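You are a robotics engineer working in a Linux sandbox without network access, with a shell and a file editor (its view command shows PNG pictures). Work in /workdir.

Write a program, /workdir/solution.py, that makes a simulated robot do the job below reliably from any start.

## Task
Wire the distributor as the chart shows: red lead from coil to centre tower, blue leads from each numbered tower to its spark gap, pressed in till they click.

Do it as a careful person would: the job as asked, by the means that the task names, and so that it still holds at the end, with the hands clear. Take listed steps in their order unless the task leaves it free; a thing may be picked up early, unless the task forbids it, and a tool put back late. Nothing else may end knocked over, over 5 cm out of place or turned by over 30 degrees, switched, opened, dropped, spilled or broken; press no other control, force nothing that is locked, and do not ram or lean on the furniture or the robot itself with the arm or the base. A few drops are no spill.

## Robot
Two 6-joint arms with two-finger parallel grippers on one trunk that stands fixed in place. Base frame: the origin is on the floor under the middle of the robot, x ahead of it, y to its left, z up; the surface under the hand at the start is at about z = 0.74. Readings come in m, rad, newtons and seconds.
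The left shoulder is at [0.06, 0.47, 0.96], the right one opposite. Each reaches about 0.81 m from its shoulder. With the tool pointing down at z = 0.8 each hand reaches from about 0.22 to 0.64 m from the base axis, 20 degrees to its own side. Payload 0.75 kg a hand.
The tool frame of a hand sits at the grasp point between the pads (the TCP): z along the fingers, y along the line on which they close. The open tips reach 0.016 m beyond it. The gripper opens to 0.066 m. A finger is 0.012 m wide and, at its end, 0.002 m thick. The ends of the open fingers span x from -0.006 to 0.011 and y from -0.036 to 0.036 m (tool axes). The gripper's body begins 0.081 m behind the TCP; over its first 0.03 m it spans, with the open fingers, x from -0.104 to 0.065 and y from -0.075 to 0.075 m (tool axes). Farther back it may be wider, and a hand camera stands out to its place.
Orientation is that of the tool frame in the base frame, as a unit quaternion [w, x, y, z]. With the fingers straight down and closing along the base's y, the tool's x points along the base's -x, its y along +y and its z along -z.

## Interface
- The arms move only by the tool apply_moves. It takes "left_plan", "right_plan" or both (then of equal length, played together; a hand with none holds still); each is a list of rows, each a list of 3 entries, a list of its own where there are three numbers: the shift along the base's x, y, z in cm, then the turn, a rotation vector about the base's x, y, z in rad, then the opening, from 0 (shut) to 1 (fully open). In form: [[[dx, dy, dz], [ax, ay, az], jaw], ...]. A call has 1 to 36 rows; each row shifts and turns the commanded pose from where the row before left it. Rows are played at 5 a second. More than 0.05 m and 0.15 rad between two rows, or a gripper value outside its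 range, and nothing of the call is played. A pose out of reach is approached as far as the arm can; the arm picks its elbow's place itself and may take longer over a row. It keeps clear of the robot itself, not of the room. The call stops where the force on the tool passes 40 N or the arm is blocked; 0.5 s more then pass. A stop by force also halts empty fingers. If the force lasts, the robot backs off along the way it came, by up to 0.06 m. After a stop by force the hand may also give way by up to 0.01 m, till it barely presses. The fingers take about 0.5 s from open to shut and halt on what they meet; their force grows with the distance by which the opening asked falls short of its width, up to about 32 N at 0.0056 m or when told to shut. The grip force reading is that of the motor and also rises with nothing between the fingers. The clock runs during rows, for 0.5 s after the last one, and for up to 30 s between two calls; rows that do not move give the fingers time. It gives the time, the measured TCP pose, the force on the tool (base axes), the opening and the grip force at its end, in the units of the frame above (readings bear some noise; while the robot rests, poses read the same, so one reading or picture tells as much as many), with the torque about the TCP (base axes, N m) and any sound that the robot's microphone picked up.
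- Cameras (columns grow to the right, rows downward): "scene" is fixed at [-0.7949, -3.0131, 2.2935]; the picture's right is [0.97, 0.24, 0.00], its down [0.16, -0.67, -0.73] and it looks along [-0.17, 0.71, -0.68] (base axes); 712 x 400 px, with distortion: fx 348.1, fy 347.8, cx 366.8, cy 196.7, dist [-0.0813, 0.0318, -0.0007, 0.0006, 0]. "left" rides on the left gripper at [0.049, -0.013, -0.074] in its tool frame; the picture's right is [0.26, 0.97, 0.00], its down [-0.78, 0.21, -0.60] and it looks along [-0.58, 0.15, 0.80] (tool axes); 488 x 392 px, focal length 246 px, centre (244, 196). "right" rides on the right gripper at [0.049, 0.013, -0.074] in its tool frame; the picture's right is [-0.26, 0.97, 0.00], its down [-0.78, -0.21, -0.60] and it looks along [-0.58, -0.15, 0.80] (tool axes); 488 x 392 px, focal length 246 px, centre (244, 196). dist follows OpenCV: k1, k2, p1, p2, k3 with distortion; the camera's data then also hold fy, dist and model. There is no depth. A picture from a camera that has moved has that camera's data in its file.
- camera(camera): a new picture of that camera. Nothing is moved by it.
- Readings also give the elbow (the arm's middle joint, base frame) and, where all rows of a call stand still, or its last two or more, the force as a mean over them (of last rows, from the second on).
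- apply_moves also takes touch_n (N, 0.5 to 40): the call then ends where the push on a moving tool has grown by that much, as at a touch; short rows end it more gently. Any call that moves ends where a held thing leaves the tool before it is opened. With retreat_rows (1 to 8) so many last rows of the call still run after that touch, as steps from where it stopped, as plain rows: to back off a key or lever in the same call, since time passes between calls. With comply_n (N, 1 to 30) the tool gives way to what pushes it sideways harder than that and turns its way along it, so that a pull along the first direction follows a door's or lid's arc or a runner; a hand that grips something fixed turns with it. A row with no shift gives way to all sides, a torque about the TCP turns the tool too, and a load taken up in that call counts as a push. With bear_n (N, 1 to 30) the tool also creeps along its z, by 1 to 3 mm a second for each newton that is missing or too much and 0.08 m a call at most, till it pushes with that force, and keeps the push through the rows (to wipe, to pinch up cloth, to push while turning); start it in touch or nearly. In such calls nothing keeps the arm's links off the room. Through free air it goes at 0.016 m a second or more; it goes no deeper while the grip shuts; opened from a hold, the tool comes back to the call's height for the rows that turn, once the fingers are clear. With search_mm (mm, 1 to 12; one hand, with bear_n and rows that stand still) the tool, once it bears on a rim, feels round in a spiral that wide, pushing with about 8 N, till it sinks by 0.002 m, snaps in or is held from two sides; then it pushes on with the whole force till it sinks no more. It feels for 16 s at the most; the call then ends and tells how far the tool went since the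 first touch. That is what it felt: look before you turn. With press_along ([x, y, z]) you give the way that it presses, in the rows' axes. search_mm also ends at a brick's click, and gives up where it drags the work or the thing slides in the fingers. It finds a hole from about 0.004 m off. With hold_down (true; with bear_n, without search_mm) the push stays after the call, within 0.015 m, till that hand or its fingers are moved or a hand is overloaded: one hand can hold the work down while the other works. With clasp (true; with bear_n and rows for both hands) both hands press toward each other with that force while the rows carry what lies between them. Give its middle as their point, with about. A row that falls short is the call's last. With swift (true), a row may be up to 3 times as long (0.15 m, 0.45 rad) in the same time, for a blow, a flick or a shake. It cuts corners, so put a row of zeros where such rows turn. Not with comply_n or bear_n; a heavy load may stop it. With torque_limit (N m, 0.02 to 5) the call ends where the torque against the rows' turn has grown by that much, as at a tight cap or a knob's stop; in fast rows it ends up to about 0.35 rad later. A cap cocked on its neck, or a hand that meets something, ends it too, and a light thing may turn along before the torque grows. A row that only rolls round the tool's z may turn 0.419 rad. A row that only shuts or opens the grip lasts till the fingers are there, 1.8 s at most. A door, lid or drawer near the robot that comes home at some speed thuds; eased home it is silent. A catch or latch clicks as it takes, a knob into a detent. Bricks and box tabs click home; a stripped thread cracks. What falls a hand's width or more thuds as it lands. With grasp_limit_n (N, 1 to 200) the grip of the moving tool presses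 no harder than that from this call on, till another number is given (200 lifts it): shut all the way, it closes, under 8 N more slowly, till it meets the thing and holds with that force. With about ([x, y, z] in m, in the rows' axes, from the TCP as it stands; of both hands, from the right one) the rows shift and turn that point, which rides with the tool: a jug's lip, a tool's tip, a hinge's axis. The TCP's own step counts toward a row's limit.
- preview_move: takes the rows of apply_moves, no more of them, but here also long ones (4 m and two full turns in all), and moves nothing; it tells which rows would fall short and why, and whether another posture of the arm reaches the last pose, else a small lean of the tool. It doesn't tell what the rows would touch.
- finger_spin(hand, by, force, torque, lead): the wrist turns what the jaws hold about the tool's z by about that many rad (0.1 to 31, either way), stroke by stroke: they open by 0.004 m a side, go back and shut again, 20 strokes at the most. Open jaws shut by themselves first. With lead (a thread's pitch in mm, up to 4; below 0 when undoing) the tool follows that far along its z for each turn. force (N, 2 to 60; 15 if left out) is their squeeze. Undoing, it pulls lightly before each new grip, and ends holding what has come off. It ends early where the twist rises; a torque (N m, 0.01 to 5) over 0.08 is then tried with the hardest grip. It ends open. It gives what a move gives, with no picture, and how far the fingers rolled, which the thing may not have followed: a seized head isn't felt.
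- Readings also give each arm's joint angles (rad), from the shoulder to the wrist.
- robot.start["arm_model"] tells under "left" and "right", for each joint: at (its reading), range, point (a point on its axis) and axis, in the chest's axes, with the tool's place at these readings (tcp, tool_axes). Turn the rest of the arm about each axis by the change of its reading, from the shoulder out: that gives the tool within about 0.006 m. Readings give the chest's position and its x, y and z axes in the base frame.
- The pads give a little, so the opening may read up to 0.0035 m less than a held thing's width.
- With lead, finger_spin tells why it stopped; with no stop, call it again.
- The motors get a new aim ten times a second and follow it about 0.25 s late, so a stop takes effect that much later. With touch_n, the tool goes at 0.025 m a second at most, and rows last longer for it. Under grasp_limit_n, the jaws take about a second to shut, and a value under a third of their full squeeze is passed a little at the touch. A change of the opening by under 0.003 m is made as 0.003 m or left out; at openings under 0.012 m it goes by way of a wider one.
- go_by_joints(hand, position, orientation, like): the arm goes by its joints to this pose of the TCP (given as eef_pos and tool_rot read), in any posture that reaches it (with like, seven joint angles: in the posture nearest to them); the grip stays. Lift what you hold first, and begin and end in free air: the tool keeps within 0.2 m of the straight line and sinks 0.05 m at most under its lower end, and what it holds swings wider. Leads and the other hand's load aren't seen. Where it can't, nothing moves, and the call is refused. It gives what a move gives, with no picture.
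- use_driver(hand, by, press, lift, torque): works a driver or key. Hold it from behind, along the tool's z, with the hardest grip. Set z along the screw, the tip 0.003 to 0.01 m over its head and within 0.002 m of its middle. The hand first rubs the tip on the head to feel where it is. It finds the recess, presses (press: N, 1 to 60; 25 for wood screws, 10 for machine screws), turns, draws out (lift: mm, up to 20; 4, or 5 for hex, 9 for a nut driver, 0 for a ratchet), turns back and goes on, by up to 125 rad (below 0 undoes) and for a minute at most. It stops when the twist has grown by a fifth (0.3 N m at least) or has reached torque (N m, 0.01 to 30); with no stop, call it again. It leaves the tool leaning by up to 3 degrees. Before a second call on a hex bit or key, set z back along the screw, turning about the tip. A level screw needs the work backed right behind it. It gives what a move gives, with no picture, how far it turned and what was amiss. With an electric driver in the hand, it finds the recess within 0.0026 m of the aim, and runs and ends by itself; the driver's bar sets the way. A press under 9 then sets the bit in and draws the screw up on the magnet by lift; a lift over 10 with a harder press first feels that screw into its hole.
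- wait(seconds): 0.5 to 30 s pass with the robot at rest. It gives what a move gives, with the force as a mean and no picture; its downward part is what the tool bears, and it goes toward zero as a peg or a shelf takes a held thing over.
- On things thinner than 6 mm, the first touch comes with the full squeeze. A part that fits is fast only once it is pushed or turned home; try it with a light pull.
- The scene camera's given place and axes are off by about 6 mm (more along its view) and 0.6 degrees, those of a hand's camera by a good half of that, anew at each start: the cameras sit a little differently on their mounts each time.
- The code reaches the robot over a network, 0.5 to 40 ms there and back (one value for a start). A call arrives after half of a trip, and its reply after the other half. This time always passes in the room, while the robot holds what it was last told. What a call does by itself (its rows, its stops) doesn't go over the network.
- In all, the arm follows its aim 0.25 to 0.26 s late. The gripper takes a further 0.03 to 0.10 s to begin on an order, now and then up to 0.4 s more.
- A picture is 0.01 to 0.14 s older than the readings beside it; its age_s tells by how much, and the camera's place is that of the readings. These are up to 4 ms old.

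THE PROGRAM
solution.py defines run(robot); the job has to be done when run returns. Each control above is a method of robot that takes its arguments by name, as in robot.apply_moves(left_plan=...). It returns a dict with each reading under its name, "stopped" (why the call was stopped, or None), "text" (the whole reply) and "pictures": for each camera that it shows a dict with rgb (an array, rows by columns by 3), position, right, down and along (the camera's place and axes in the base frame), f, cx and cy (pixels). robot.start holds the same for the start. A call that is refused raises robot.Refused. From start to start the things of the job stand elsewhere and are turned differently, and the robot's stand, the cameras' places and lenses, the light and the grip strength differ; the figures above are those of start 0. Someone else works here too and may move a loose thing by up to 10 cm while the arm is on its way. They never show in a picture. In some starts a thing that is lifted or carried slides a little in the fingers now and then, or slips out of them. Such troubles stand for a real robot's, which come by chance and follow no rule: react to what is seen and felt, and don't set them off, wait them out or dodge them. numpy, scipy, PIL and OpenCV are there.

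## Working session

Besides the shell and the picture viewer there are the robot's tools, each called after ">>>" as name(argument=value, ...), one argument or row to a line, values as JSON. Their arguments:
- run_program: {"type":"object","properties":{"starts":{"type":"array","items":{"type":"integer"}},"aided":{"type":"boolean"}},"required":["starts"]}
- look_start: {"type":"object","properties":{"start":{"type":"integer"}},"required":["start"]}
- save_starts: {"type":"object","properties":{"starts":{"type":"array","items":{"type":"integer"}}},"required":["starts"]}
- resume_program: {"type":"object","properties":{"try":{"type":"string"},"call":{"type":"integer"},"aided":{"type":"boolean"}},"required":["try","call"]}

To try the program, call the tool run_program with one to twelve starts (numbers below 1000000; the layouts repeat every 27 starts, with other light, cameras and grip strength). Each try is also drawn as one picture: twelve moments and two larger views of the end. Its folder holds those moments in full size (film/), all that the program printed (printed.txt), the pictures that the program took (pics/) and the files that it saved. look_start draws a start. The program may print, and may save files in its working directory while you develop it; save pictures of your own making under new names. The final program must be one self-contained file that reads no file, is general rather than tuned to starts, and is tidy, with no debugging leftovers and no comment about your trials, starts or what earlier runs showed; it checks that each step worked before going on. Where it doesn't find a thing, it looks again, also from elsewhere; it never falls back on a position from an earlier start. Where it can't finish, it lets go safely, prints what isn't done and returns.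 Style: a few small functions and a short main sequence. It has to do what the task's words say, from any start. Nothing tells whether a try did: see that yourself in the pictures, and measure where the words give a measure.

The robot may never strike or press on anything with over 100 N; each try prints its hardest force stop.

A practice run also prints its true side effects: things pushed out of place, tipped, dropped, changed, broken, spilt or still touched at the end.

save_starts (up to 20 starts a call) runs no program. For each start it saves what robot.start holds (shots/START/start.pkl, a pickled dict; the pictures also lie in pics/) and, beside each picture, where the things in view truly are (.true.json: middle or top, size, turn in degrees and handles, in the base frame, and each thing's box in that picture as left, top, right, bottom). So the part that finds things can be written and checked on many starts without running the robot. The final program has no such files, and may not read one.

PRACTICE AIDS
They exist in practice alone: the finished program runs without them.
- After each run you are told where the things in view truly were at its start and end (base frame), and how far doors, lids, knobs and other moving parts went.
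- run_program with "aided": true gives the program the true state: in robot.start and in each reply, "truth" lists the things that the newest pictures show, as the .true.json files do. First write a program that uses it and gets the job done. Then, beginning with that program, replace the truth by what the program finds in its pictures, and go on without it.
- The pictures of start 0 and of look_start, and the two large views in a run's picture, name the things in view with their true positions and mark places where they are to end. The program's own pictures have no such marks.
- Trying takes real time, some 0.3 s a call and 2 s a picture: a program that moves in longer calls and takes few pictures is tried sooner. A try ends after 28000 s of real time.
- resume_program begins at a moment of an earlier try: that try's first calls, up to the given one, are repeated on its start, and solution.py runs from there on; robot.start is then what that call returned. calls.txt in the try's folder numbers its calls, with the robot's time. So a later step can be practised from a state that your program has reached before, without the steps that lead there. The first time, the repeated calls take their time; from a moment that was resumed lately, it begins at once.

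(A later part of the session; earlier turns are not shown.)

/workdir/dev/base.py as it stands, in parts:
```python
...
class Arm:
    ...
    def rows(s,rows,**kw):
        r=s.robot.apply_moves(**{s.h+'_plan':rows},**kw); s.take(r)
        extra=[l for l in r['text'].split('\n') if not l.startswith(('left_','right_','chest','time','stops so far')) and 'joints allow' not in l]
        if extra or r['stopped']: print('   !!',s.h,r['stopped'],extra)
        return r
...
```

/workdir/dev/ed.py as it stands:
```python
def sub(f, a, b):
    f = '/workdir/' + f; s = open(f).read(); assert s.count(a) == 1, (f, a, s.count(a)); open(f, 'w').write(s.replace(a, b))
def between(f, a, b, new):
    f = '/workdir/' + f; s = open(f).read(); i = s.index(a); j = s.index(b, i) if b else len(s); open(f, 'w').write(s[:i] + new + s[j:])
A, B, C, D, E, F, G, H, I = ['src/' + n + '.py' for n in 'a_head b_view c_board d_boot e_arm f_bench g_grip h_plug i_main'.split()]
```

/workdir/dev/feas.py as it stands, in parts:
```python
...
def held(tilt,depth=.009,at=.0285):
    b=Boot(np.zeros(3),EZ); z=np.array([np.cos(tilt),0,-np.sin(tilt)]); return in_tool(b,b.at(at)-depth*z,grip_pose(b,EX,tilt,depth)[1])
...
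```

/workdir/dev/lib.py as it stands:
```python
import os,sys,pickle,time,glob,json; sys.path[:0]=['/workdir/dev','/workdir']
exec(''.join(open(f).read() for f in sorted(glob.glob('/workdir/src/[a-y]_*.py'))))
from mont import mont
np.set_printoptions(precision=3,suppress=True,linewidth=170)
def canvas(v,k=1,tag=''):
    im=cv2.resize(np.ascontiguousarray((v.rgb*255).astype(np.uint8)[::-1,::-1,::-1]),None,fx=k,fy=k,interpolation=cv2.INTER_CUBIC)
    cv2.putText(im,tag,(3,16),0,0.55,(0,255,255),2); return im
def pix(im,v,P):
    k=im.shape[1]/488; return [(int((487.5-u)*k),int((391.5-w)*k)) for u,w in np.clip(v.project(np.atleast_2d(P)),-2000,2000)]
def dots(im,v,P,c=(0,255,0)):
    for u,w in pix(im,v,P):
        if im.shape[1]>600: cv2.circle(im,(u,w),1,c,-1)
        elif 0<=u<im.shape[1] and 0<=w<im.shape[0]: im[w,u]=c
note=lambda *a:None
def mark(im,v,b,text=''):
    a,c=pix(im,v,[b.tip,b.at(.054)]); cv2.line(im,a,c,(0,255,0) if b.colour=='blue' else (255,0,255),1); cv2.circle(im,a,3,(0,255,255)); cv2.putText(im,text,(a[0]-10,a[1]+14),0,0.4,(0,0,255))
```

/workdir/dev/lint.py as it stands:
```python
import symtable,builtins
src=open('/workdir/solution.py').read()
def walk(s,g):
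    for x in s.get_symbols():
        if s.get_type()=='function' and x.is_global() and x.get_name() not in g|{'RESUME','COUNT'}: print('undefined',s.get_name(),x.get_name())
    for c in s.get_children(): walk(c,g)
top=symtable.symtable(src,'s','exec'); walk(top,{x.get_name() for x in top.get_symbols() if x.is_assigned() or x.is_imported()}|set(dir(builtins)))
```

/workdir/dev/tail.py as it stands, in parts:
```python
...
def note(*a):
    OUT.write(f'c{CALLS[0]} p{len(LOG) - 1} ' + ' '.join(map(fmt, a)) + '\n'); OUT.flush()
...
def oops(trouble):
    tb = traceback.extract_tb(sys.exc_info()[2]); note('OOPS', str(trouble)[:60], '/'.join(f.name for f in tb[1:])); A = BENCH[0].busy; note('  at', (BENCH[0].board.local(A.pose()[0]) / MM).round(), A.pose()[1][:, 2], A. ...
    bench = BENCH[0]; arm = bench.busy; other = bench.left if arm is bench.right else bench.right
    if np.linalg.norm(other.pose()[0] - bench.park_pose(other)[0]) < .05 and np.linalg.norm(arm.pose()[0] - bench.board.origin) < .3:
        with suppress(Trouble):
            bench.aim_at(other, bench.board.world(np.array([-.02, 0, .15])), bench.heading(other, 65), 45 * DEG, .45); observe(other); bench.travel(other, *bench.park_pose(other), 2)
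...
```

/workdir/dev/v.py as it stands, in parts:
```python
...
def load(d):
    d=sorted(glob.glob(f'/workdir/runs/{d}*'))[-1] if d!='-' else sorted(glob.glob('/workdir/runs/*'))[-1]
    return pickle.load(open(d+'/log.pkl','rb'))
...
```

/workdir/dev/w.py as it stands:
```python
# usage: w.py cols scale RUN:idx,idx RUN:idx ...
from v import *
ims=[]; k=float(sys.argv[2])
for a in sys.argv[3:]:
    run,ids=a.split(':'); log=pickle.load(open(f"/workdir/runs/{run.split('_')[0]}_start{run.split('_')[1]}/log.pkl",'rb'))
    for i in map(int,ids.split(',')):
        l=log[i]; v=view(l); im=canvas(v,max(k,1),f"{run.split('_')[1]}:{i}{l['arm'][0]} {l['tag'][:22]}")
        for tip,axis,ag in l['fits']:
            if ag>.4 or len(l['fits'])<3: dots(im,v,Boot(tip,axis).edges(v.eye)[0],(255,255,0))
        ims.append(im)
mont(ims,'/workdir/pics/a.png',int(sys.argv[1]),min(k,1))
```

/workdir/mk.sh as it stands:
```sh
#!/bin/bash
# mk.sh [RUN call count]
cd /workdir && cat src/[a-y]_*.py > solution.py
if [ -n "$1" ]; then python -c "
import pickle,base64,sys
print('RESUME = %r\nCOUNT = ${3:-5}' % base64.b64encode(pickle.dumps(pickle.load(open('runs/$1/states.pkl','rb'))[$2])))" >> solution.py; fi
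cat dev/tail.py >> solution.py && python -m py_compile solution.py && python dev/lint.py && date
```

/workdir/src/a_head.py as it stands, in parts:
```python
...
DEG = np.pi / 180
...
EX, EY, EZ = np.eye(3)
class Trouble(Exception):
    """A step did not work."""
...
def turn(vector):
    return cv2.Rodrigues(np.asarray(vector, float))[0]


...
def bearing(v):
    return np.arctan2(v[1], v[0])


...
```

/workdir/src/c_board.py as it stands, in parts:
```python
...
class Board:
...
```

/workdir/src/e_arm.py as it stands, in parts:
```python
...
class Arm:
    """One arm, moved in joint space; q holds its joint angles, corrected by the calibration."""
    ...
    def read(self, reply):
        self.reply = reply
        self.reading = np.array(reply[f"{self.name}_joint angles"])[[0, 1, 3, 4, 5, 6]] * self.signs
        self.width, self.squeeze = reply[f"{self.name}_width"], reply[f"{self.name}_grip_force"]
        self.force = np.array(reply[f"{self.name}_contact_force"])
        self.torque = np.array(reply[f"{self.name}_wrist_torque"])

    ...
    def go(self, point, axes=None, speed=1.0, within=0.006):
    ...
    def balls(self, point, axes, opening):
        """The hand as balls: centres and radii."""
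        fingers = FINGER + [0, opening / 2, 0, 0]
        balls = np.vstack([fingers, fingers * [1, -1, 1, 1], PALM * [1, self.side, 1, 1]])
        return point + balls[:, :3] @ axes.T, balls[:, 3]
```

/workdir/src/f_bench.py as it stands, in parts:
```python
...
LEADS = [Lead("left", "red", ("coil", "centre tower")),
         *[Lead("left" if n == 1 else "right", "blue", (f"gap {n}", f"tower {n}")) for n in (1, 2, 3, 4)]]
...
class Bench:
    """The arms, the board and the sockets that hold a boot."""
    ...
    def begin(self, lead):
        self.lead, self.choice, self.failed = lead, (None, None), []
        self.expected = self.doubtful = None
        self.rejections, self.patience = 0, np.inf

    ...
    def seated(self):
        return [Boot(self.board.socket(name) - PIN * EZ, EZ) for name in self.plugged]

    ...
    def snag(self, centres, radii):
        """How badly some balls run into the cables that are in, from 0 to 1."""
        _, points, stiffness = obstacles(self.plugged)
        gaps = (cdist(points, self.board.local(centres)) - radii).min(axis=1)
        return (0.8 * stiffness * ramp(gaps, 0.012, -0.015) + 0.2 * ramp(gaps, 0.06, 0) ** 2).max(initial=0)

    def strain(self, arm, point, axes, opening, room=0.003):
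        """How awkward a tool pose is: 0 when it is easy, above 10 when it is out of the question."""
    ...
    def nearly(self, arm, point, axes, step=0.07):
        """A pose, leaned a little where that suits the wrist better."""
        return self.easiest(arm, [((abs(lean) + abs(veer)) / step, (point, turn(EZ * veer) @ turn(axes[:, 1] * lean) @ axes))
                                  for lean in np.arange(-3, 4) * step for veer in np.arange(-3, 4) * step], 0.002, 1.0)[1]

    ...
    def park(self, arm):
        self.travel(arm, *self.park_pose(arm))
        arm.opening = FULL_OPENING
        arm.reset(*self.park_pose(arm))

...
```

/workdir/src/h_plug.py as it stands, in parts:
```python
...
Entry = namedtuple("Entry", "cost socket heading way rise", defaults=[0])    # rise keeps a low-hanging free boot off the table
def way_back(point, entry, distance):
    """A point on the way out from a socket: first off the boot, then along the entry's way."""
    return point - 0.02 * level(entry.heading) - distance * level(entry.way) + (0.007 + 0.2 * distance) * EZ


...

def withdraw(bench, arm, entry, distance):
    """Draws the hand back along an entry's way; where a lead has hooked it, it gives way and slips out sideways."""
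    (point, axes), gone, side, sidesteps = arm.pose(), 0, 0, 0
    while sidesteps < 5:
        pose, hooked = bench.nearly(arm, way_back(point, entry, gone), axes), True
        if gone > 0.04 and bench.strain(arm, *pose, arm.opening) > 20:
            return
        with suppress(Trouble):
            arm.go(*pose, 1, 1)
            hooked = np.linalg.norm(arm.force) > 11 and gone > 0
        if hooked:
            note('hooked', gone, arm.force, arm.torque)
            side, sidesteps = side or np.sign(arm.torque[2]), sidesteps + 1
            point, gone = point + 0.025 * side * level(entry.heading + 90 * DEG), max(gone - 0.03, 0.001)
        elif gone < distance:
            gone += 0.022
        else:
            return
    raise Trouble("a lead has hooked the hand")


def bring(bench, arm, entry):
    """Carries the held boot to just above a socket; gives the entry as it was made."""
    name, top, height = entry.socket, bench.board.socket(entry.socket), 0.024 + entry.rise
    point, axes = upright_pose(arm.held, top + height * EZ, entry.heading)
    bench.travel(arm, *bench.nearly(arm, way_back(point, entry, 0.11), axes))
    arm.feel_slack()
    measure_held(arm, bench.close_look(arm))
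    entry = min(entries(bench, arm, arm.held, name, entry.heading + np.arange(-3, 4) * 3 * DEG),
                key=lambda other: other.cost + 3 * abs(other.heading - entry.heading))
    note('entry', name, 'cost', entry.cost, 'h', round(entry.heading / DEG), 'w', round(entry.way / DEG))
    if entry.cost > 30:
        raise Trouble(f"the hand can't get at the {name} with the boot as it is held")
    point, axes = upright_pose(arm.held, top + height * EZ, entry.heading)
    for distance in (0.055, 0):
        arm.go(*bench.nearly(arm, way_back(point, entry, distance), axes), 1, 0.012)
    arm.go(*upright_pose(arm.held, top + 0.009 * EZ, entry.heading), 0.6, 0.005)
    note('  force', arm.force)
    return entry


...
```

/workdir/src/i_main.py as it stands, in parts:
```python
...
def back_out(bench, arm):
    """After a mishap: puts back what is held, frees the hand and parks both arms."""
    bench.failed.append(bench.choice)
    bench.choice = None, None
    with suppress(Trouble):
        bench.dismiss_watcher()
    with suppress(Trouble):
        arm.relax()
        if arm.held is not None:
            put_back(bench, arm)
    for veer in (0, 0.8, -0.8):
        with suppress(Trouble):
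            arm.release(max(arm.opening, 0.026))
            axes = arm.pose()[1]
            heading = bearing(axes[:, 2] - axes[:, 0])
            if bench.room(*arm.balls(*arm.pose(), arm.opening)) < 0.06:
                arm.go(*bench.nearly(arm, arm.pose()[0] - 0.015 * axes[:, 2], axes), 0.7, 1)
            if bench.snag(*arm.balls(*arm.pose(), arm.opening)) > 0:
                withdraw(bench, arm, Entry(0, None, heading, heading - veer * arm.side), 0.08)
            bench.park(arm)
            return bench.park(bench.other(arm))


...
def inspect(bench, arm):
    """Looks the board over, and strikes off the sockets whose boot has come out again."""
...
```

```bash
cd /workdir/dev && cat > t1.py <<'E'
import glob,re,sys,numpy as np
name=sys.argv[1]; rows=[]
for d in sorted(glob.glob('../runs/02[89]_*')+glob.glob('../runs/03[0-4]_*')+glob.glob('../runs/04[2-9]_*')):
    try: L=open(d+'/notes.txt').read().split('\n')
    except: continue
    take=held=first=None
    for i,l in enumerate(L):
        if ' take ' in l: take=re.search(r' take (\w) (\[.*?\]).* h (-?\d+)',l)
        if ' held [' in l: held=np.array(re.search(r'\] \[(.*?)\]',l)[1].split(),float)
        if ' entry gap' in l: first=l.split()[-3]
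        if f'entry {name}' in l and take:
            h,w=int(l.split()[-3]),int(l.split()[-1]); hooked=''
            for x in L[i+1:]:
                if '=====' in x: break
                if 'hooked' in x and not hooked: hooked='HOOK'+x.split()[3]
                if 'OOPS' in x and not hooked: hooked='oops'
            rows.append((h,w,f"{d[8:].replace('start','')} h{h} w{w} t{round(np.degrees(np.arcsin(-held[2])))} g{first} take{take[1]}{take[3]} {hooked}"))
print(' | '.join(r[2] for r in sorted(rows)))
E
python t1.py 'tower 1'; python w.py 3 1 042_1:108,112 042_10:115,118 042_22:105 042_2:86
```

```text
028_10 h-69 w-12 t38 g-15 takel83 oops | 028_1 h-64 w-64 t37 g-36 takel-89 HOOK0.02 | 034_10 h-45 w-45 t30 g-15 takel65 HOOK0 | 042_10 h-45 w-45 t30 g-60 takel-55 HOOK0 | 029_8 h-43 w-43 t29 g-61 takel-55  | 028_8 h-42 w-42 t29 g-65 takel-60  | 030_24 h-33 w-33 t30 g-40 takel-85  | 031_18 h-33 w-33 t30 g-30 takel-25  | 034_24 h-33 w-33 t29 g-30 takel-78  | 029_21 h-31 w-31 t29 g-26 takel-25  | 031_0 h-31 w-31 t30 g-36 takel-19  | 028_18 h-30 w-59 t28 g-40 takel-31  | 029_18 h-30 w-59 t29 g-30 takel-79  | 029_24 h-30 w-59 t30 g-42 takel-85  | 031_23 h-30 w-59 t30 g-35 takel-19  | 034_18 h-30 w-59 t27 g-42 takel-72  | 028_13 h-30 w-58 t28 g-40 takel-66  | 029_1 h-30 w-58 t30 g-20 takel13 HOOK0.09 | 029_23 h-30 w-58 t29 g-35 takel-66  | 031_19 h-30 w-58 t38 g-40 takel58 HOOK0.02 | 034_1 h-30 w-58 t28 g-35 takel-25  | 042_19 h-30 w-58 t30 g10 takel-91 HOOK0.09 | 028_14 h-30 w-30 t27 g-30 takel-72  | 028_16 h-30 w-30 t30 g-32 takel-66  | 028_6 h-30 w-30 t28 g-30 takel-72  | 028_9 h-30 w-30 t34 g-30 takel-60 oops | 029_22 h-30 w-30 t34 g-30 takel-60  | 029_25 h-30 w-30 t29 g-15 takel-19 oops | 029_26 h-30 w-30 t27 g-37 takel-84  | 031_2 h-30 w-30 t30 g-35 takel-78  | 031_22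 h-30 w-30 t32 g-30 takel-61  | 031_6 h-30 w-30 t29 g-15 takel-72  | 034_0 h-30 w-30 t30 g0 takel-1  | 034_2 h-30 w-30 t27 g-35 takel-72  | 034_4 h-30 w-30 t29 g0 takel-25  | 034_5 h-30 w-30 t35 g-25 takel-60  | 034_6 h-30 w-30 t29 g-37 takel-66  | 042_2 h-30 w-30 t27 g-25 takel-72  | 042_22 h-30 w-30 t30 g-68 takel-61  | 028_3 h-29 w-58 t30 g-39 takel-25  | 031_1 h-29 w-58 t29 g-29 takel-96  | 031_3 h-29 w-58 t29 g-34 takel-72  | 042_1 h-29 w-58 t27 g-14 takel-25 HOOK0.09 | 028_17 h-29 w-57 t27 g-39 takel-66  | 029_17 h-29 w-57 t29 g-34 takel-19  | 030_17 h-29 w-57 t28 g-29 takel-13  | 034_17 h-29 w-57 t27 g-39 takel-66  | 028_7 h-29 w-29 t29 g-24 takel-60 oops | 029_20 h-29 w-29 t27 g-34 takel-66  | 030_7 h-29 w-29 t30 g-64 takel-85  | 031_11 h-29 w-29 t31 g-9 takel-67  | 031_12 h-29 w-29 t26 g-69 takel-55  | 034_15 h-29 w-29 t30 g-64 takel-60  | 042_3 h-29 w-29 t30 g-29 takel-25 
```

View /workdir/pics/a.png

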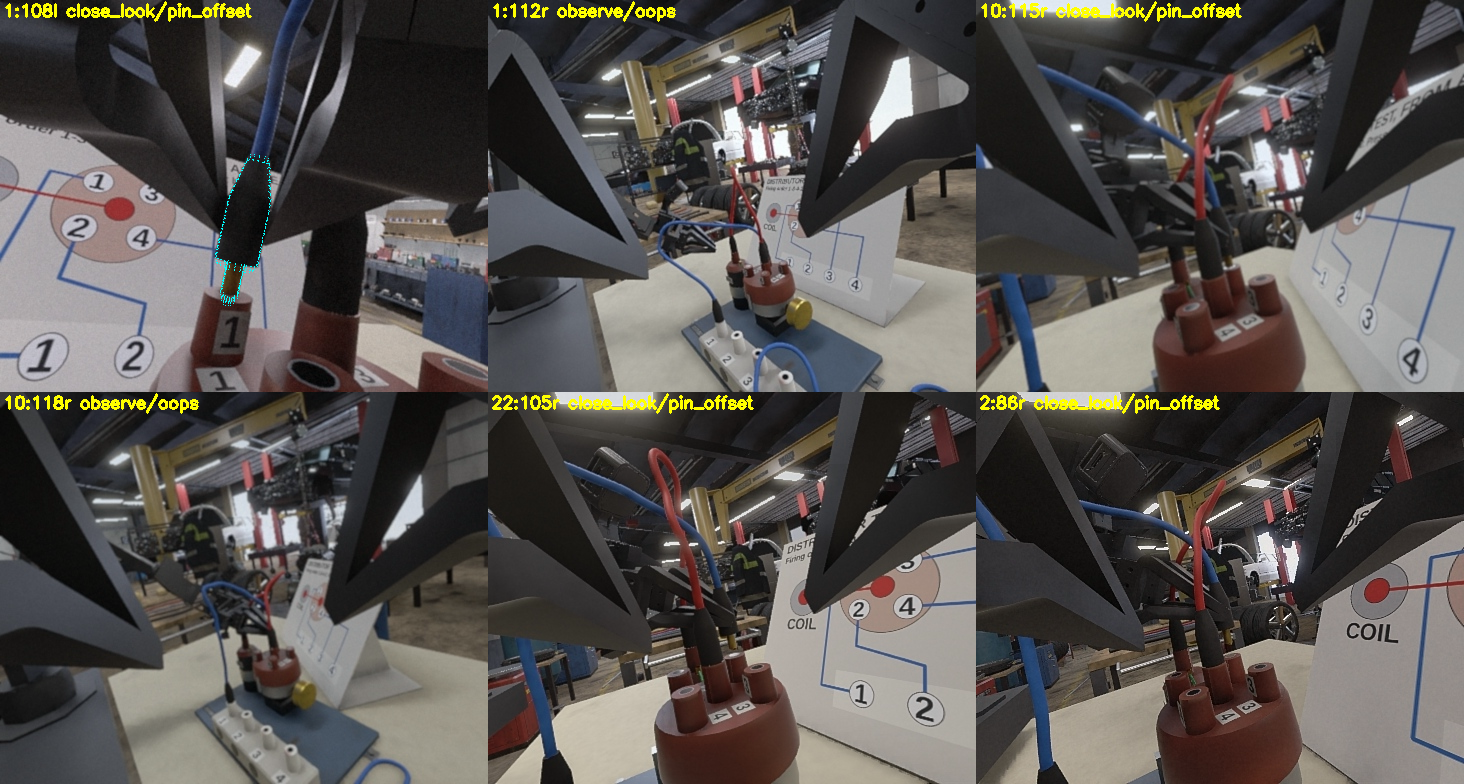

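```bash
cd /workdir/dev && cat > e16.py <<'E'
from ed import *
between(H,'def withdraw(','def bring(','''def withdraw(bench, arm, entry, distance):
    """Draws the hand back along an entry's way; where a lead has hooked its rail, it gives way and turns out of the loop."""
    (point, axes), gone, side, turns = arm.pose(), 0, 0, 0
    while turns < 5:
        pose, hooked = bench.nearly(arm, way_back(point, entry, gone), axes), True
        if gone > 0.04 and bench.strain(arm, *pose, arm.opening) > 20:
            return
        with suppress(Trouble):
            arm.go(*pose, 1, 1)
            hooked = np.linalg.norm(arm.force) > 11 and gone > 0
        if turns or hooked: note('hooked' if hooked else '  out', gone, arm.force, arm.torque, round(bearing(arm.pose()[1][:, 2]) / DEG))
        if hooked:
            side, turns = side or np.sign(arm.torque[2]), turns + 1
            spin, hook = turn(EZ * 0.28 * side), axes @ np.array([0, -0.07 * side, -0.089])
            point, axes, gone = point + hook - spin @ hook + 0.01 * side * axes[:, 1], spin @ axes, max(gone - 0.03, 0.001)
        elif gone < distance:
            gone += 0.022
        else:
            return
    raise Trouble("a lead has hooked the hand")


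''')
sub(I,'if bench.snag(*arm.balls(*arm.pose(), arm.opening)) > 0:','if any(np.linalg.norm(arm.pose()[0] - boot.tip) < 0.2 for boot in bench.seated()):')
E
python e16.py; cat > exp2.py <<'E'
def _run(robot):
    import base64
    st = pickle.loads(base64.b64decode(RESUME)); bench = Bench(robot); bench.board = Board(*st['board']); bench.plugged = st['plugged'] + (ENTRY[0],); bench.begin(LEADS[st['lead']])
    for n, d in st['arms'].items(): getattr(bench, n).__dict__.update({k: d[k] for k in ('errors', 'mount')})
    arm = bench.busy = getattr(bench, ENTRY[3])
    try:
        withdraw(bench, arm, Entry(0, ENTRY[0], ENTRY[1] * DEG, ENTRY[2] * DEG), 0.15); bench.park(arm)
    except Trouble as t: oops(t); back_out(bench, arm)
    inspect(bench, arm)
E
for s in 1 19 10 22; do grep -B4 -m1 hooked ../runs/042_start$s/notes.txt | cut -c1-50 | tr '\n' ';'; c=$(grep -B4 -m1 hooked ../runs/042_start$s/notes.txt | grep ' off ' | tail -1 | cut -d' ' -f1 | tr -d c); echo; sed -n "$((c)),$((c+5))p" ../runs/042_start$s/calls.txt | tr '\n' ';'; echo; awk '/=====/{m=$1} /hooked/{print m; exit}' ../runs/042_start$s/notes.txt; done
```

```text
c297 p109   off [ 0.  -0.  -2.2] [ 0.5 -1.5] 67 0.;c311 p109   press 4/2/1 4/7/1 6/7/2 10/6/3 14/3/4 ;c313 p111   one [ -2.4   1.3 -13.7] [ 1.3 -0.6] 15;c313 p111   off [ -0.    0.4 -13.6] [-1.7  0.6] 65;c320 p111 hooked 0.09 [ 12.7 -13.4  -9.8] [ 0.49 -;
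313 607.5 s camera;314 609.3 s apply_moves;315 614.3 s apply_moves;316 615.6 s apply_moves;317 616.9 s apply_moves;318 618.2 s apply_moves;
c260
c436 p119   off [-0.1  0.2 -3. ] [-0.5 -0.4] 92 0.;c442 p119   press 4/5/4 8/1/6 12/3/7 14/4/10* 17/5;c444 p121   one [ -0.3   0.5 -14. ] [ 0.4 -0.5] 18;c444 p121   off [  0.6   0.2 -14. ] [-1.1 -0. ] 99;c451 p121 hooked 0.09 [ 11.  -12.3  -9.5] [ 0.42 -;
444 985.6 s camera;445 987.5 s apply_moves;446 991.4 s apply_moves;447 992.7 s apply_moves;448 994.2 s apply_moves;449 995.7 s apply_moves;
c403
c341 p115   press 2/6/1 3/2/1 7/3/1 9/5/4 10/4/4 1;c343 p117   one [ -2.1   1.6 -13.7] [-0.2 -0.5] 13;c343 p117   off [ -0.1   0.  -13.5] [-2.6  1.3] 87;c346 p117 !! False (stopped in row 3 (left hand): ;c346 p117 hooked 0 [ 3.3 -2.8 -1.2] [0.43 0.14 0.4;
343 655.0 s camera;344 657.0 s apply_moves;345 663.0 s apply_moves;346 664.7 s apply_moves;347 668.9 s apply_moves;348 671.8 s apply_moves;
c285
c885 p327   off [-0.2 -0.6 -2.6] [ 0.8 -4.5] 153 0;c896 p327   press 3/3/1 3/5/1 6/4/1 9/2/5 12/1/5 1;c898 p329   one [ -0.1   0.5 -13.8] [0.4 0.4] 234;c898 p329   off [  0.5   2.8 -13.2] [-0.3 -5.6] 15;c905 p329 hooked 0.09 [ 3.3 14.3 -9. ] [ 0.39 -0.3;
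898 1660.7 s camera;899 1662.8 s apply_moves;900 1668.2 s apply_moves;901 1669.5 s apply_moves;902 1670.8 s apply_moves;903 1672.2 s apply_moves;
c830
```

```bash
cd /workdir && ./mk.sh 042_start1 260 && echo "ENTRY=('tower 1',-29,-58,'left')" >> solution.py && cat dev/exp2.py >> solution.py
```

```text
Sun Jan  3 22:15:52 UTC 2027
```

>>> resume_program(
  try="042_start1",
  call=315,
  aided=true,
)

```text
start 1: the program ran to its end; ended at 653 s after 20 calls; force stops 0; side effects: none; picture: runs/043_start1/film.png
truly, at the start (base frame, m): red ignition lead middle [0.476, 0.228, 0.744]; lead boot middle [0.377, 0.269, 0.748], turned -101.0 degrees; lead boot middle [0.369, 0.226, 0.748], turned -101.0 degrees; blue ignition lead middle [0.357, 0.259, 0.75]; lead boot middle [0.247, 0.222, 0.748], turned -76.0 degrees; lead boot middle [0.258, 0.179, 0.748], turned -75.0 degrees; blue ignition lead middle [0.356, -0.158, 0.778]; blue ignition lead middle [0.461, -0.28, 0.744]; lead boot middle [0.343, -0.319, 0.748], turned -61.0 degrees; lead boot middle [0.364, -0.358, 0.748], turned -61.0 degrees; blue ignition lead middle [0.506, -0.437, 0.744]; lead boot middle [0.382, -0.422, 0.748], turned -87.0 degrees; lead boot middle [0.385, -0.466, 0.748], turned -87.0 degrees; wiring chart middle [0.706, 0.064, 0.873], turned -90.0 degrees
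truly, at the end (base frame, m): red ignition lead middle [0.482, 0.05, 1.002]; lead boot middle [0.48, 0.105, 0.898], turned -150.0 degrees; lead boot middle [0.48, 0.0, 0.901], turned -152.0 degrees; blue ignition lead middle [0.417, 0.051, 0.97]; lead boot middle [0.503, 0.024, 0.895], turned -115.0 degrees; lead boot middle [0.368, 0.015, 0.831], turned -105.0 degrees; blue ignition lead middle [0.356, -0.158, 0.778]; lead boot middle [0.263, -0.213, 0.749], turned -55.0 degrees; lead boot middle [0.285, -0.25, 0.75], turned -59.0 degrees; blue ignition lead middle [0.461, -0.28, 0.744]; lead boot middle [0.343, -0.319, 0.748], turned -61.0 degrees; lead boot middle [0.364, -0.358, 0.748], turned -61.0 degrees; blue ignition lead middle [0.506, -0.437, 0.744]; lead boot middle [0.382, -0.422, 0.748], turned -87.0 degrees; lead boot middle [0.385, -0.466, 0.748], turned -87.0 degrees
```

```bash
cd /workdir && d=$(ls -d runs/043*); echo $d; cut -c1-160 $d/notes.txt; ./mk.sh 042_start10 285 && echo "ENTRY=('tower 1',-45,-45,'left')" >> solution.py && cat dev/exp2.py >> solution.py
```

```text
runs/043_start1
c5 p-1 hooked 0.09 [ 11.9 -14.2 -11.8] [ 0.47 -0.42  1.24] -28
c6 p-1   out 0.06 [-0.5  1.9  1.6] [-0.05  0.09 -0.01] -13
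c7 p-1   out 0.08 [ 3.3 -4.2 -2.5] [0.09 0.05 0.21] -13
c8 p-1   out 0.10 [ 1.7 -3.4 -1.2] [-0.01 -0.02  0.06] -14
c9 p-1   out 0.12 [ 2.2 -2.7 -1.6] [-0.01  0.09 -0.05] -13
c10 p-1   out 0.15 [ 1.6 -2.2 -0.9] [ 0.05 -0.06  0.03] -12
c11 p-1   out 0.17 [ 2.5 -3.3 -0.7] [-0.02  0.    0.01] -13
c18 p1 inspect ((1.00 0.80 1.00 1.00) (1.00 1.00 1.00 1.00))
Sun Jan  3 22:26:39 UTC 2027
```

>>> resume_program(
  try="042_start10",
  call=345,
  aided=true,
)

```text
start 10: the program ran to its end; ended at 722 s after 20 calls; force stops 1, the hardest at 48 N; side effects: none; picture: runs/044_start10/film.png
truly, at the start (base frame, m): red ignition lead middle [0.394, 0.331, 0.744]; lead boot middle [0.313, 0.385, 0.748], turned -128.0 degrees; lead boot middle [0.286, 0.35, 0.748], turned -127.0 degrees; blue ignition lead middle [0.515, 0.425, 0.745]; lead boot middle [0.397, 0.461, 0.748], turned -99.0 degrees; lead boot middle [0.392, 0.421, 0.749], turned -95.0 degrees; blue ignition lead middle [0.416, -0.067, 0.744]; lead boot middle [0.292, -0.049, 0.748], turned -84.0 degrees; lead boot middle [0.296, -0.093, 0.748], turned -84.0 degrees; blue ignition lead middle [0.514, -0.227, 0.744]; lead boot middle [0.392, -0.202, 0.748], turned -91.0 degrees; lead boot middle [0.391, -0.246, 0.748], turned -91.0 degrees; blue ignition lead middle [0.506, -0.315, 0.744]; lead boot middle [0.383, -0.296, 0.748], turned -89.0 degrees; lead boot middle [0.384, -0.34, 0.748], turned -89.0 degrees; wiring chart middle [0.674, 0.231, 0.874], turned -98.0 degrees
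truly, at the end (base frame, m): red ignition lead middle [0.506, 0.198, 0.99]; lead boot middle [0.48, 0.15, 0.901], turned -100.0 degrees; lead boot middle [0.481, 0.255, 0.899], turned 176.0 degrees; blue ignition lead middle [0.411, 0.165, 0.976]; lead boot middle [0.504, 0.175, 0.896], turned -166.0 degrees; lead boot middle [0.368, 0.165, 0.831], turned -149.0 degrees; blue ignition lead middle [0.416, -0.067, 0.744]; lead boot middle [0.292, -0.049, 0.748], turned -84.0 degrees; lead boot middle [0.296, -0.093, 0.748], turned -84.0 degrees; blue ignition lead middle [0.514, -0.227, 0.744]; lead boot middle [0.392, -0.202, 0.748], turned -91.0 degrees; lead boot middle [0.391, -0.246, 0.748], turned -91.0 degrees; blue ignition lead middle [0.506, -0.315, 0.744]; lead boot middle [0.383, -0.296, 0.748], turned -89.0 degrees; lead boot middle [0.384, -0.34, 0.748], turned -89.0 degrees
```

```bash
cd /workdir && d=$(ls -d runs/044*); echo $d; cut -c1-160 $d/notes.txt
```

```text
runs/044_start10
c1 p-1 !! False (stopped in row 3 (left hand): the force on the tool passed its limit at 48 N ; the commanded pose is now the measured one)
c1 p-1 hooked 0 [ 2.4 -2.9  0.2] [0.64 0.17 0.65] -45
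c4 p-1   out 0.00 [ 4.  -3.8  0.9] [ 0.11  0.09 -0.13] -18
c5 p-1   out 0.02 [ 2.7 -6.5  0. ] [-0.04  0.1  -0.06] -18
c6 p-1   out 0.04 [ 3.6 -2.4 -2.4] [ 0.02  0.05 -0.09] -14
c7 p-1   out 0.07 [ 2.1 -2.5 -2.6] [ 0.01 -0.1   0.05] -17
c8 p-1   out 0.09 [ 2.6 -1.6 -1.9] [-0.04 -0.02  0.01] -17
c9 p-1   out 0.11 [ 1.8 -2.1 -3.3] [ 0.01 -0.1   0.03] -17
c10 p-1   out 0.13 [ 1.8 -3.7 -2.2] [-0.03 -0.11  0.08] -16
c11 p-1   out 0.15 [ 1.9 -2.4 -2.1] [ 0.02 -0.13  0.03] -17
c18 p1 inspect ((1.00 1.00 1.00 1.00) (1.00 1.00 1.00 1.00))
```

```bash
cd /workdir/dev && cat ent.py | head -30; python ent.py 042 | cut -c1-400; f(){ sed -n "/^c[0-9]* p$2 /,/^c[0-9]* p$3 /p" ../runs/042_start$1/notes.txt | grep -E ' off |lowered|press|slack|force|watch' | cut -d' ' -f3- | sed 's/  */ /g; s/\[ /[/g; s/ \]/]/g; s/ off //; s/\] [0-9]* [0-9.]*$/]/; s/\b0\./\./g' | tr '\n' ';'; echo; }; f 19 266 349; f 22 278 292; f 10 238 290
```

```text
import sys, re, pickle, glob, numpy as np
for run in sys.argv[1:]:
  for d in sorted(glob.glob(f'/workdir/runs/{run}_start*'), key=lambda s:int(s.split('start')[-1])):
    L = open(d+'/notes.txt').read().split('\n'); log = pickle.load(open(d+'/log.pkl','rb'))
    out=[]; cur=None; held=None
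    for l in L:
        w = l.split()
        if len(w)<3: continue
        p=int(w[1][1:])
        if w[2]=='held': held=[float(x) for x in re.findall(r'-?\d+\.?\d*', ' '.join(w[3:]))]
        if w[2]=='entry':
            m=re.search(r'entry (.*) cost (\S+) h (\S+)', l); cur=dict(s=m[1].replace('tower ','T').replace('gap ','G').replace('centre tower','Ce')[:2],h=int(m[3]),p0=p,n=0,low=0,press=0,end='',tilt=round(np.degrees(np.arcsin(-held[5]))),pq=None); out.append(cur)
        elif cur is not None:
            if w[2]=='off':
                cur['n']+=1
                if cur['pq'] is None: cur['pq']=p
            elif w[2]=='lowered': cur['low']+=1
            elif w[2]=='press': cur['press']+=1
            elif w[2]=='OOPS': cur['end']='X'; cur=None
            elif w[2]=='=====': cur=None
    s=d.split('start')[-1]
    print(s, ' '.join(f"{c['s']}:{c['n']}{c['end']}" for c in out))
    for c in out:
        if (c['n']>11 or c['end']) and c['pq']:
            e=log[c['pq']]; print('     ', c['s'], e['arm'][0], 'p',c['p0'],'h',c['h'],'tilt',c['tilt'],'n',c['n'],'low',c['low'],'press',c['press'],c['end'],'q',e['reading'].round(1))
1 co:10 Ce:6 G1:8 T1:7X G2:5 T2:5 G3:7 T3:6 G4:6 T4:7
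      T1 r p 97 h -29 tilt 27 n 7 low 1 press 1 X q [ 0.6  0.4  1.7  1.3  0.7 -1.7]
2 co:7 Ce:7 G1:6 T1:6 G2:7 T2:9 G3:12 T3:7 G4:5 T4:37
      G3 l p 158 h 41 tilt 40 n 12 low 1 press 1  q [-1.5 -0.   2.6  2.2  0.5 -2.5]
      T4 l p 232 h 105 tilt 38 n 37 low 3 press 1  q [-1.6  0.5  1.5  1.   1.5 -2. ]
3 co:6 Ce:5 G1:7 T1:5 G2:5 T2:6 G3:7 T3:7 G4:6 T4:7
 slack [2. 14. 6. 5. 2. 2.] [1. 20. 4. -9. -. .]; force [-3.5 -1.2 1.3];watch 1.23 .00 -2;[1. -1.9 8.8] [-.2 3.1];[1.1 -2. 8.8] [-.3 3.];[2. -1.9 8.4] [-.1 1.];[-. 7.7 5.5] [1.1 -7.4];[3.5 7.1 7.5] [-1.1 -.];[2.3 -2.9 4.9] [-.6 4.3];[1.6 -8.7 5.7] [-.5 8.];[5.7 -2.1 9.6] [-.1 -8.7];[8.8 -4.4 10.8] [-.7 -.9];[3.5 -2.5 4.2] [-.9 .2];lowered;[2.8 -8.3 .1] [. 6.6];[2.9 -8.4 .1] [-. 6.6];[1.9 -7.9 4.3] [-.5 5.3];[5.3 -2.8 5.3] [.5 -5.];[4.7 -7.2 5.6] [-.5 2.6];[3.2 -2.4 5.1] [-1.1 2.7];[2.3 -2.7 4.7] [-1.2 4.2];[1.7 -2.4 3.5] [.3 1.];[1. 7.5 5.3] [.5 -8.6];[6.1 -6.1 9.4] [-1.4 12.9];lowered;[5.4 -8.3 .8] [.2 14.5];[5.5 -8.6 .9] [.4 14.6];[3.6 -3.4 3.3] [.3 7.6];[9.2 -1.5 5.8] [-1. -3.7];[10.3 -2. 6.] [-.5 .];[3.6 -8.9 3.3] [.2 8.8];[8.4 -1.4 9.1] [-.8 -8.6];[10.9 -3.3 9.3] [-1.3 -1.2];[4. -8.4 6.1] [-.4 7.9];[9. -1.9 9.3] [-1.3 -8.2];lowered;[6.9 -2.1 .2] [.5 -6.9];[7. -1.9 .1] [.6 -7.5];[6.5 -2.1 3.1] [.2 -7.5];[9.8 -4.2 5.] [-1.1 -1.8];[.5 -2.9 4.6] [-.4 2.2];[-.5 -2.8 3.1] [-.4 3.7];[.1 -8.4 5.] [.2 7.8];[5.8 1.2 9.2] [-1.6 -12.2];[14.5 -2.5 13.6] [-2. -2.1];[4.9 -1.6 8.8] [-1.1 -.9];lowered;
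 slack [2. 11. 10. 3. 3. 2.] [4. 14. 6. 3. 4. -2.]; force [-.7 1.1 1.4];watch 1.04 .13 -68;[-2. .4 7.7] [1.5 .5];[-1.9 .4 7.7] [1.6 .5];[-1.7 .2 5.7] [-.7 .];[1. 2. 6.6] [-.7 -.3];[.1 -.4 3.9] [.1 .1];
 slack [3. 13. 4. 5. 2. 2.] [-1. 18. 7. -9. . 2.]; force [-2.7 -2.5 1.2];watch .67 .00 -8;[-2. -2.5 7.8] [-. -1.];[-2.1 -2.5 7.8] [-. -1.];[1.5 .3 4.] [-.3 .9];lowered;[-1.6 -.2 2.3] [.4 4.3];[-3.3 5. 4.] [.8 -1.8];[-3.1 8. 3.5] [1. -5.5];[-.1 -.7 -7.7] [-.7 7.5];[-.2 -.2 -5.] [-1.2 5.5];[2.6 . 14.3] [-2. 5.6];[9.5 -.5 18.1] [-.6 -2.];[1.5 1.1 9.2] [.4 -1.8];[.5 .4 5.8] [.4 -1.7];lowered;[-1.8 6.6 2.8] [1.2 -9.7];[-1.8 6.7 2.8] [1.2 -9.8];[-.1 -.5 -4.8] [-1.6 10.3];[4.4 -1.5 7.6] [-2.4 9.7];[18.2 -4.5 12.] [-2.2 -1.4];[3.7 .5 6.9] [-1.1 -1.1];[2.3 -.7 4.7] [-.8 .];[.1 .7 3.7] [-.7 -1.];lowered;[-1.1 7.1 -1.9] [-1.2 -4.];[-1.5 -. -.1] [-.7 -.4];[.2 .1 -.9] [-.7 .5];[-. .3 6.8] [-.8 -.];Traceback (most recent call last):
  File "/workdir/dev/ent.py", line 4, in <module>
    L = open(d+'/notes.txt').read().split('\n'); log = pickle.load(open(d+'/log.pkl','rb'))
                                                                   ~~~~^^^^^^^^^^^^^^^^^^^
FileNotFoundError: [Errno 2] No such file or directory: '/workdir/runs/042_start6/log.pkl'
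```

```bash
cd /workdir && sed -n 34,75p src/d_boot.py; grep -n "def search_board" -A32 src/c_board.py | cut -d- -f2-; grep -n "def find_chart" -A22 src/c_board.py | cut -d- -f2-
```

```text
def boot_scores(view, maps, tips, axis):
    """For each guess, how much it looks like a boot, and how red and how blue its cable is."""
    across = unit(np.cross(axis, tips - view.eye))

    def at(image, spots):
        return sample(image, view.project(tips[:, None] + spots[:, :1] * axis + spots[:, 1:] * across[:, None]))

    flanks, ends = (ramp(np.linalg.norm(at(view.lab, pairs[:, 0]) - at(view.lab, pairs[:, 1]), axis=2), 2, 10).mean(axis=1)
                    for pairs in (FLANK_PAIRS, END_PAIRS))
    black, brass, cable = (at(maps, spots).mean(axis=1) for spots in (BLACK_SPOTS, BRASS_SPOTS, CABLE_SPOTS))
    return flanks * ends * black[:, 0] ** 2 * (0.5 + 0.5 * brass[:, 1]) * (0.3 + 0.7 * cable[:, 2:].max(axis=1)), cable[:, 2:]


class Boot:
    """A boot by its pin's tip and its axis, which points to the cable; tail leads from the tip to points on the cable."""

    def __init__(self, tip, axis, colour=None, tail=np.zeros((0, 3))):
        self.tip, self.axis, self.colour, self.tail = tip, unit(axis), colour, tail

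    def at(self, distance):
        return self.tip + distance * self.axis

    def overlaps(self, other, eye):
        """Whether the two look like one boot from there."""
        mine, theirs = (unit(np.array([boot.at(s) for s in (0.022, 0.032, 0.042)]) - eye) for boot in (self, other))
        return np.linalg.norm(mine[:, None] - theirs, axis=2).min() * np.linalg.norm(self.tip - eye) < 0.008

    def edges(self, eye):
        parts = []
        for (s0, r0), (s1, r1), count in zip(BOOT[[0, 1, 3, 4]], BOOT[[1, 2, 4, 5]], (1, 6, 9, 7)):
            parts += flanks(eye, self.at(s0), self.axis, s1 - s0, r0, r1, count)
        across = unit(np.cross(self.axis, eye - self.tip))
        near = np.cross(across, self.axis)
        for (s, r), count in zip(BOOT[[0, 3, 5]], (4, 9, 5)):
            side = 1 if s > PIN or (eye - self.at(s)) @ self.axis > 0 else -1
            a = np.linspace(-1, 1, count)[:, None]
            parts.append((self.at(s) + r * (side * np.cos(a) * near + np.sin(a) * across),
                          np.cos(a) * across - side * np.sin(a) * near))
        return joined(parts)

    def moved(self, step):
        middle, axis = self.at(0.027) + step[:3], turn(step[3:]) @ self.axis
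102:def search_board(view):
    """Finds the board anywhere before the robot; gives the camera's pose in the board's frame and the fit."""
    guesses = []
    for x in np.arange(0.40, 0.61, 0.05):
        for y in np.arange(-0.20, 0.21, 0.05):
            for yaw in np.arange(-30, 31, 6) * DEG:
                _, pixels, normals = Board(x, y, yaw).edges(view)
                shift, score = view.best_shift(pixels[::2], normals[::2], 22)
                guesses.append((score, x, y, yaw, *shift))
    read, fits = (view.eye, view.axes), []
    for _, x, y, yaw, du, dv in sorted(guesses, reverse=True)[:6]:
        board = Board(x, y, yaw)
        view.axes = view.axes @ turn(np.array([dv, -du, 0]) / view.f)
        agree = board.align(view, (8, 6, 5, 4, 3, 2, 2), 0.03, 0.1)
        fits.append((agree, board.local(view.eye), board.axes.T @ view.axes))
        view.eye, view.axes = read
    return max(fits, key=lambda fit: fit[0])


# ---------------------------------------------------------------- the chart

CHART = np.array([(0, -210, 1), (0, 210, 1), (141, 210, 264), (141, -210, 264)]) * MM    # the corners of its leaning face


def find_chart(views):
    """The corners of the chart behind the board; they and the views are in the board's frame."""
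    feet = grid(0.18 * EX, (EX * 0.004, 18), (EY * 0.005, 36))

    def best(yaw):
        corners = CHART @ turn(EZ * yaw).T
        points, tangents = joined([segment(a, b, 12) for a, b in zip(corners, np.roll(corners, 1, 0))])
        scores = sum(view.on_edges(feet[:, None] + points, tangents).sum(axis=1) for view in views)
        return scores.max(), feet[scores.argmax()] + corners
126:def find_chart(views):
    """The corners of the chart behind the board; they and the views are in the board's frame."""
    feet = grid(0.18 * EX, (EX * 0.004, 18), (EY * 0.005, 36))

    def best(yaw):
        corners = CHART @ turn(EZ * yaw).T
        points, tangents = joined([segment(a, b, 12) for a, b in zip(corners, np.roll(corners, 1, 0))])
        scores = sum(view.on_edges(feet[:, None] + points, tangents).sum(axis=1) for view in views)
        return scores.max(), feet[scores.argmax()] + corners

    return max(map(best, np.arange(-27, 28, 1.5) * DEG), key=lambda found: found[0])[1]
```

```bash
cd /workdir/dev && cat > hv.py <<'E'
from v import *
import re
run,p0,p1=sys.argv[1],int(sys.argv[2]),int(sys.argv[3]); d=f"../runs/{run.split('_')[0]}_start{run.split('_')[1]}"; log=pickle.load(open(d+'/log.pkl','rb'))
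N={}
for l in open(d+'/notes.txt'):
    w=l.split()
    if w[2] in('off','one'): N[w[2],int(w[1][1:])]=re.sub(' +',' ',l.split(w[2])[1].strip())
for i in range(p0,p1):
    if ('off',i) in N:
        l=log[i-1] if ('one',i) in N else log[i]; a=Arm.__new__(Arm); a.shoulder=np.array([.06,.47 if l['arm']=='left' else -.47,.96]); p,A=a.pose(l['reading']+l['errors'][:6])
        t=min((t for t in log[i]['truth'] if 'boot' in t['name']),key=lambda t:np.linalg.norm(t['centre']-p))
        print(i,N.get(('one',i)),'|',N['off',i],'| true',((t['centre']-np.r_[l['board'][:2],.74])*1e3).round(0),t['tilt'],'tcp',((p-np.r_[l['board'][:2],.74])*1e3).round(0),'pitch',round(np.degrees(np.arcsin(-A[2,2])),1))
print(l['reading'].round(2))
E
python hv.py 042_19 267 290; python hv.py 042_10 240 264; python w.py 3 1 042_19:273,275,281 042_10:247,248,254
```

```text
269 [0.5 3. 8.5] [ 0.2 -0.4] 307 | [ 1. -1.9 8.8] [-0.2 3.1] 118 0.50 | true [ 28. -10. 178.] 2 tcp [ 27. -16. 189.] pitch 30.4
271 [0.7 0.9 8.4] [-0.1 2.4] 309 | [ 1.1 -2. 8.8] [-0.3 3. ] 121 0.54 | true [ 28. -10. 178.] 2 tcp [ 27. -16. 189.] pitch 30.4
273 [1.8 1. 8.2] [-0. -0.2] 313 | [ 2. -1.9 8.4] [-0.1 1. ] 112 0.53 | true [ 29. -11. 178.] 5 tcp [ 27. -18. 187.] pitch 27.6
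275 [0.7 2.1 4.9] [0.1 0.9] 317 | [-0. 7.7 5.5] [ 1.1 -7.4] 108 0.48 | true [ 28.  -9. 175.] 5 tcp [ 27. -16. 185.] pitch 27.7
277 [3.5 7.1 7.5] [-1. -0.3] 313 | [3.5 7.1 7.5] [-1.1 -0. ] 125 0.53 | true [ 31.  -7. 177.] 3 tcp [ 29. -12. 187.] pitch 35.1
279 [2.1 1.8 4.3] [-0.4 0.4] 310 | [ 2.3 -2.9 4.9] [-0.6 4.3] 140 0.56 | true [ 30. -11. 174.] 3 tcp [ 27. -17. 185.] pitch 35.4
281 [ 1. -0.3 5.1] [-0.1 0.2] 311 | [ 1.6 -8.7 5.7] [-0.5 8. ] 117 0.62 | true [ 29. -13. 175.] 1 tcp [ 27. -19. 185.] pitch 31.0
283 [ 6.1 -7.3 9. ] [-0.7 -1.1] 322 | [ 5.7 -2.1 9.6] [-0.1 -8.7] 124 0.60 | true [ 33. -18. 179.] 10 tcp [ 31. -26. 189.] pitch 22.8
285 [ 8.8 -4. 10.6] [-0.8 -0.1] 310 | [ 8.8 -4.4 10.8] [-0.7 -0.9] 118 0.67 | true [ 36. -16. 180.] 2 tcp [ 34. -22. 191.] pitch 31.1
287 [ 3.4 -0.9 3.8] [-0.8 0.1] 316 | [ 3.5 -2.5 4.2] [-0.9 0.2] 113 0.61 | true [ 31. -14. 173.] 1 tcp [ 29. -20. 185.] pitch 31.7
289 [ 2.5 -1.5 -0.4] [0.4 0.4] 312 | [ 2.8 -8.3 0.1] [0. 6.6] 112 0.62 | true [ 30. -14. 169.] 1 tcp [ 29. -20. 180.] pitch 31.6
[ 0.46  0.59  1.51  1.25  1.04 -1.87]
242 [-2. -1.5 7.1] [-0.1 0.6] 292 | [-2. -2.5 7.8] [-0. -1.] 86 0.66 | true [ -69. -134.  113.] 1 tcp [ -66. -140.  128.] pitch 38.9
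244 [-2.1 -1.6 7.2] [-0. -0.1] 294 | [-2.1 -2.5 7.8] [-0. -1.] 83 0.66 | true [ -69. -134.  113.] 1 tcp [ -66. -140.  128.] pitch 38.9
246 [1.5 0.8 3.9] [-0.2 -0.2] 294 | [1.5 0.3 4. ] [-0.3 0.9] 85 0.75 | true [ -66. -131.  110.] 1 tcp [ -63. -138.  124.] pitch 38.9
248 [-1.7 1.6 2.1] [0.4 1.7] 284 | [-1.6 -0.2 2.3] [0.4 4.3] 48 0.50 | true [ -67. -131.  102.] 1 tcp [ -63. -137.  116.] pitch 39.1
250 [-3.1 2.9 3.8] [0.5 3.5] 281 | [-3.3 5. 4. ] [ 0.8 -1.8] 37 0.47 | true [ -66. -131.   98.] 1 tcp [ -63. -137.  112.] pitch 39.4
252 [-3.1 5.8 3.5] [ 1. -1.7] 287 | [-3.1 8. 3.5] [ 1. -5.5] 38 0.46 | true [ -66. -131.   98.] 1 tcp [ -63. -137.  112.] pitch 39.4
254 [-0.2 4.6 -8.9] [-0.5 0.7] 284 | [-0.1 -0.7 -7.7] [-0.7 7.5] 51 0.70 | true [ -67. -129.   98.] 6 tcp [ -64. -133.  113.] pitch 45.1
256 [-0.2 -0.8 -5.1] [-1.2 7.2] 290 | [-0.2 -0.2 -5. ] [-1.2 5.5] 52 0.56 | true [ -65. -129.  109.] 5 tcp [ -65. -134.  112.] pitch 45.4
258 [ 2.6 0. 14.3] [-2. 4.9] 292 | [ 2.6 0. 14.3] [-2. 5.6] 72 0.72 | true [ -65. -129.  120.] 4 tcp [ -63. -135.  135.] pitch 44.2
260 [ 9.5 0.3 17.5] [-0.6 -0.6] 296 | [ 9.5 -0.5 18.1] [-0.6 -2. ] 95 0.62 | true [ -58. -133.  124.] 2 tcp [ -55. -140.  138.] pitch 38.1
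262 [1.5 1.9 8.7] [ 0.3 -1. ] 291 | [1.5 1.1 9.2] [ 0.4 -1.8] 83 0.74 | true [ -65. -131.  115.] 2 tcp [ -63. -138.  128.] pitch 38.3
[ 0.78  0.62  1.61  1.18  0.75 -1.93]
```

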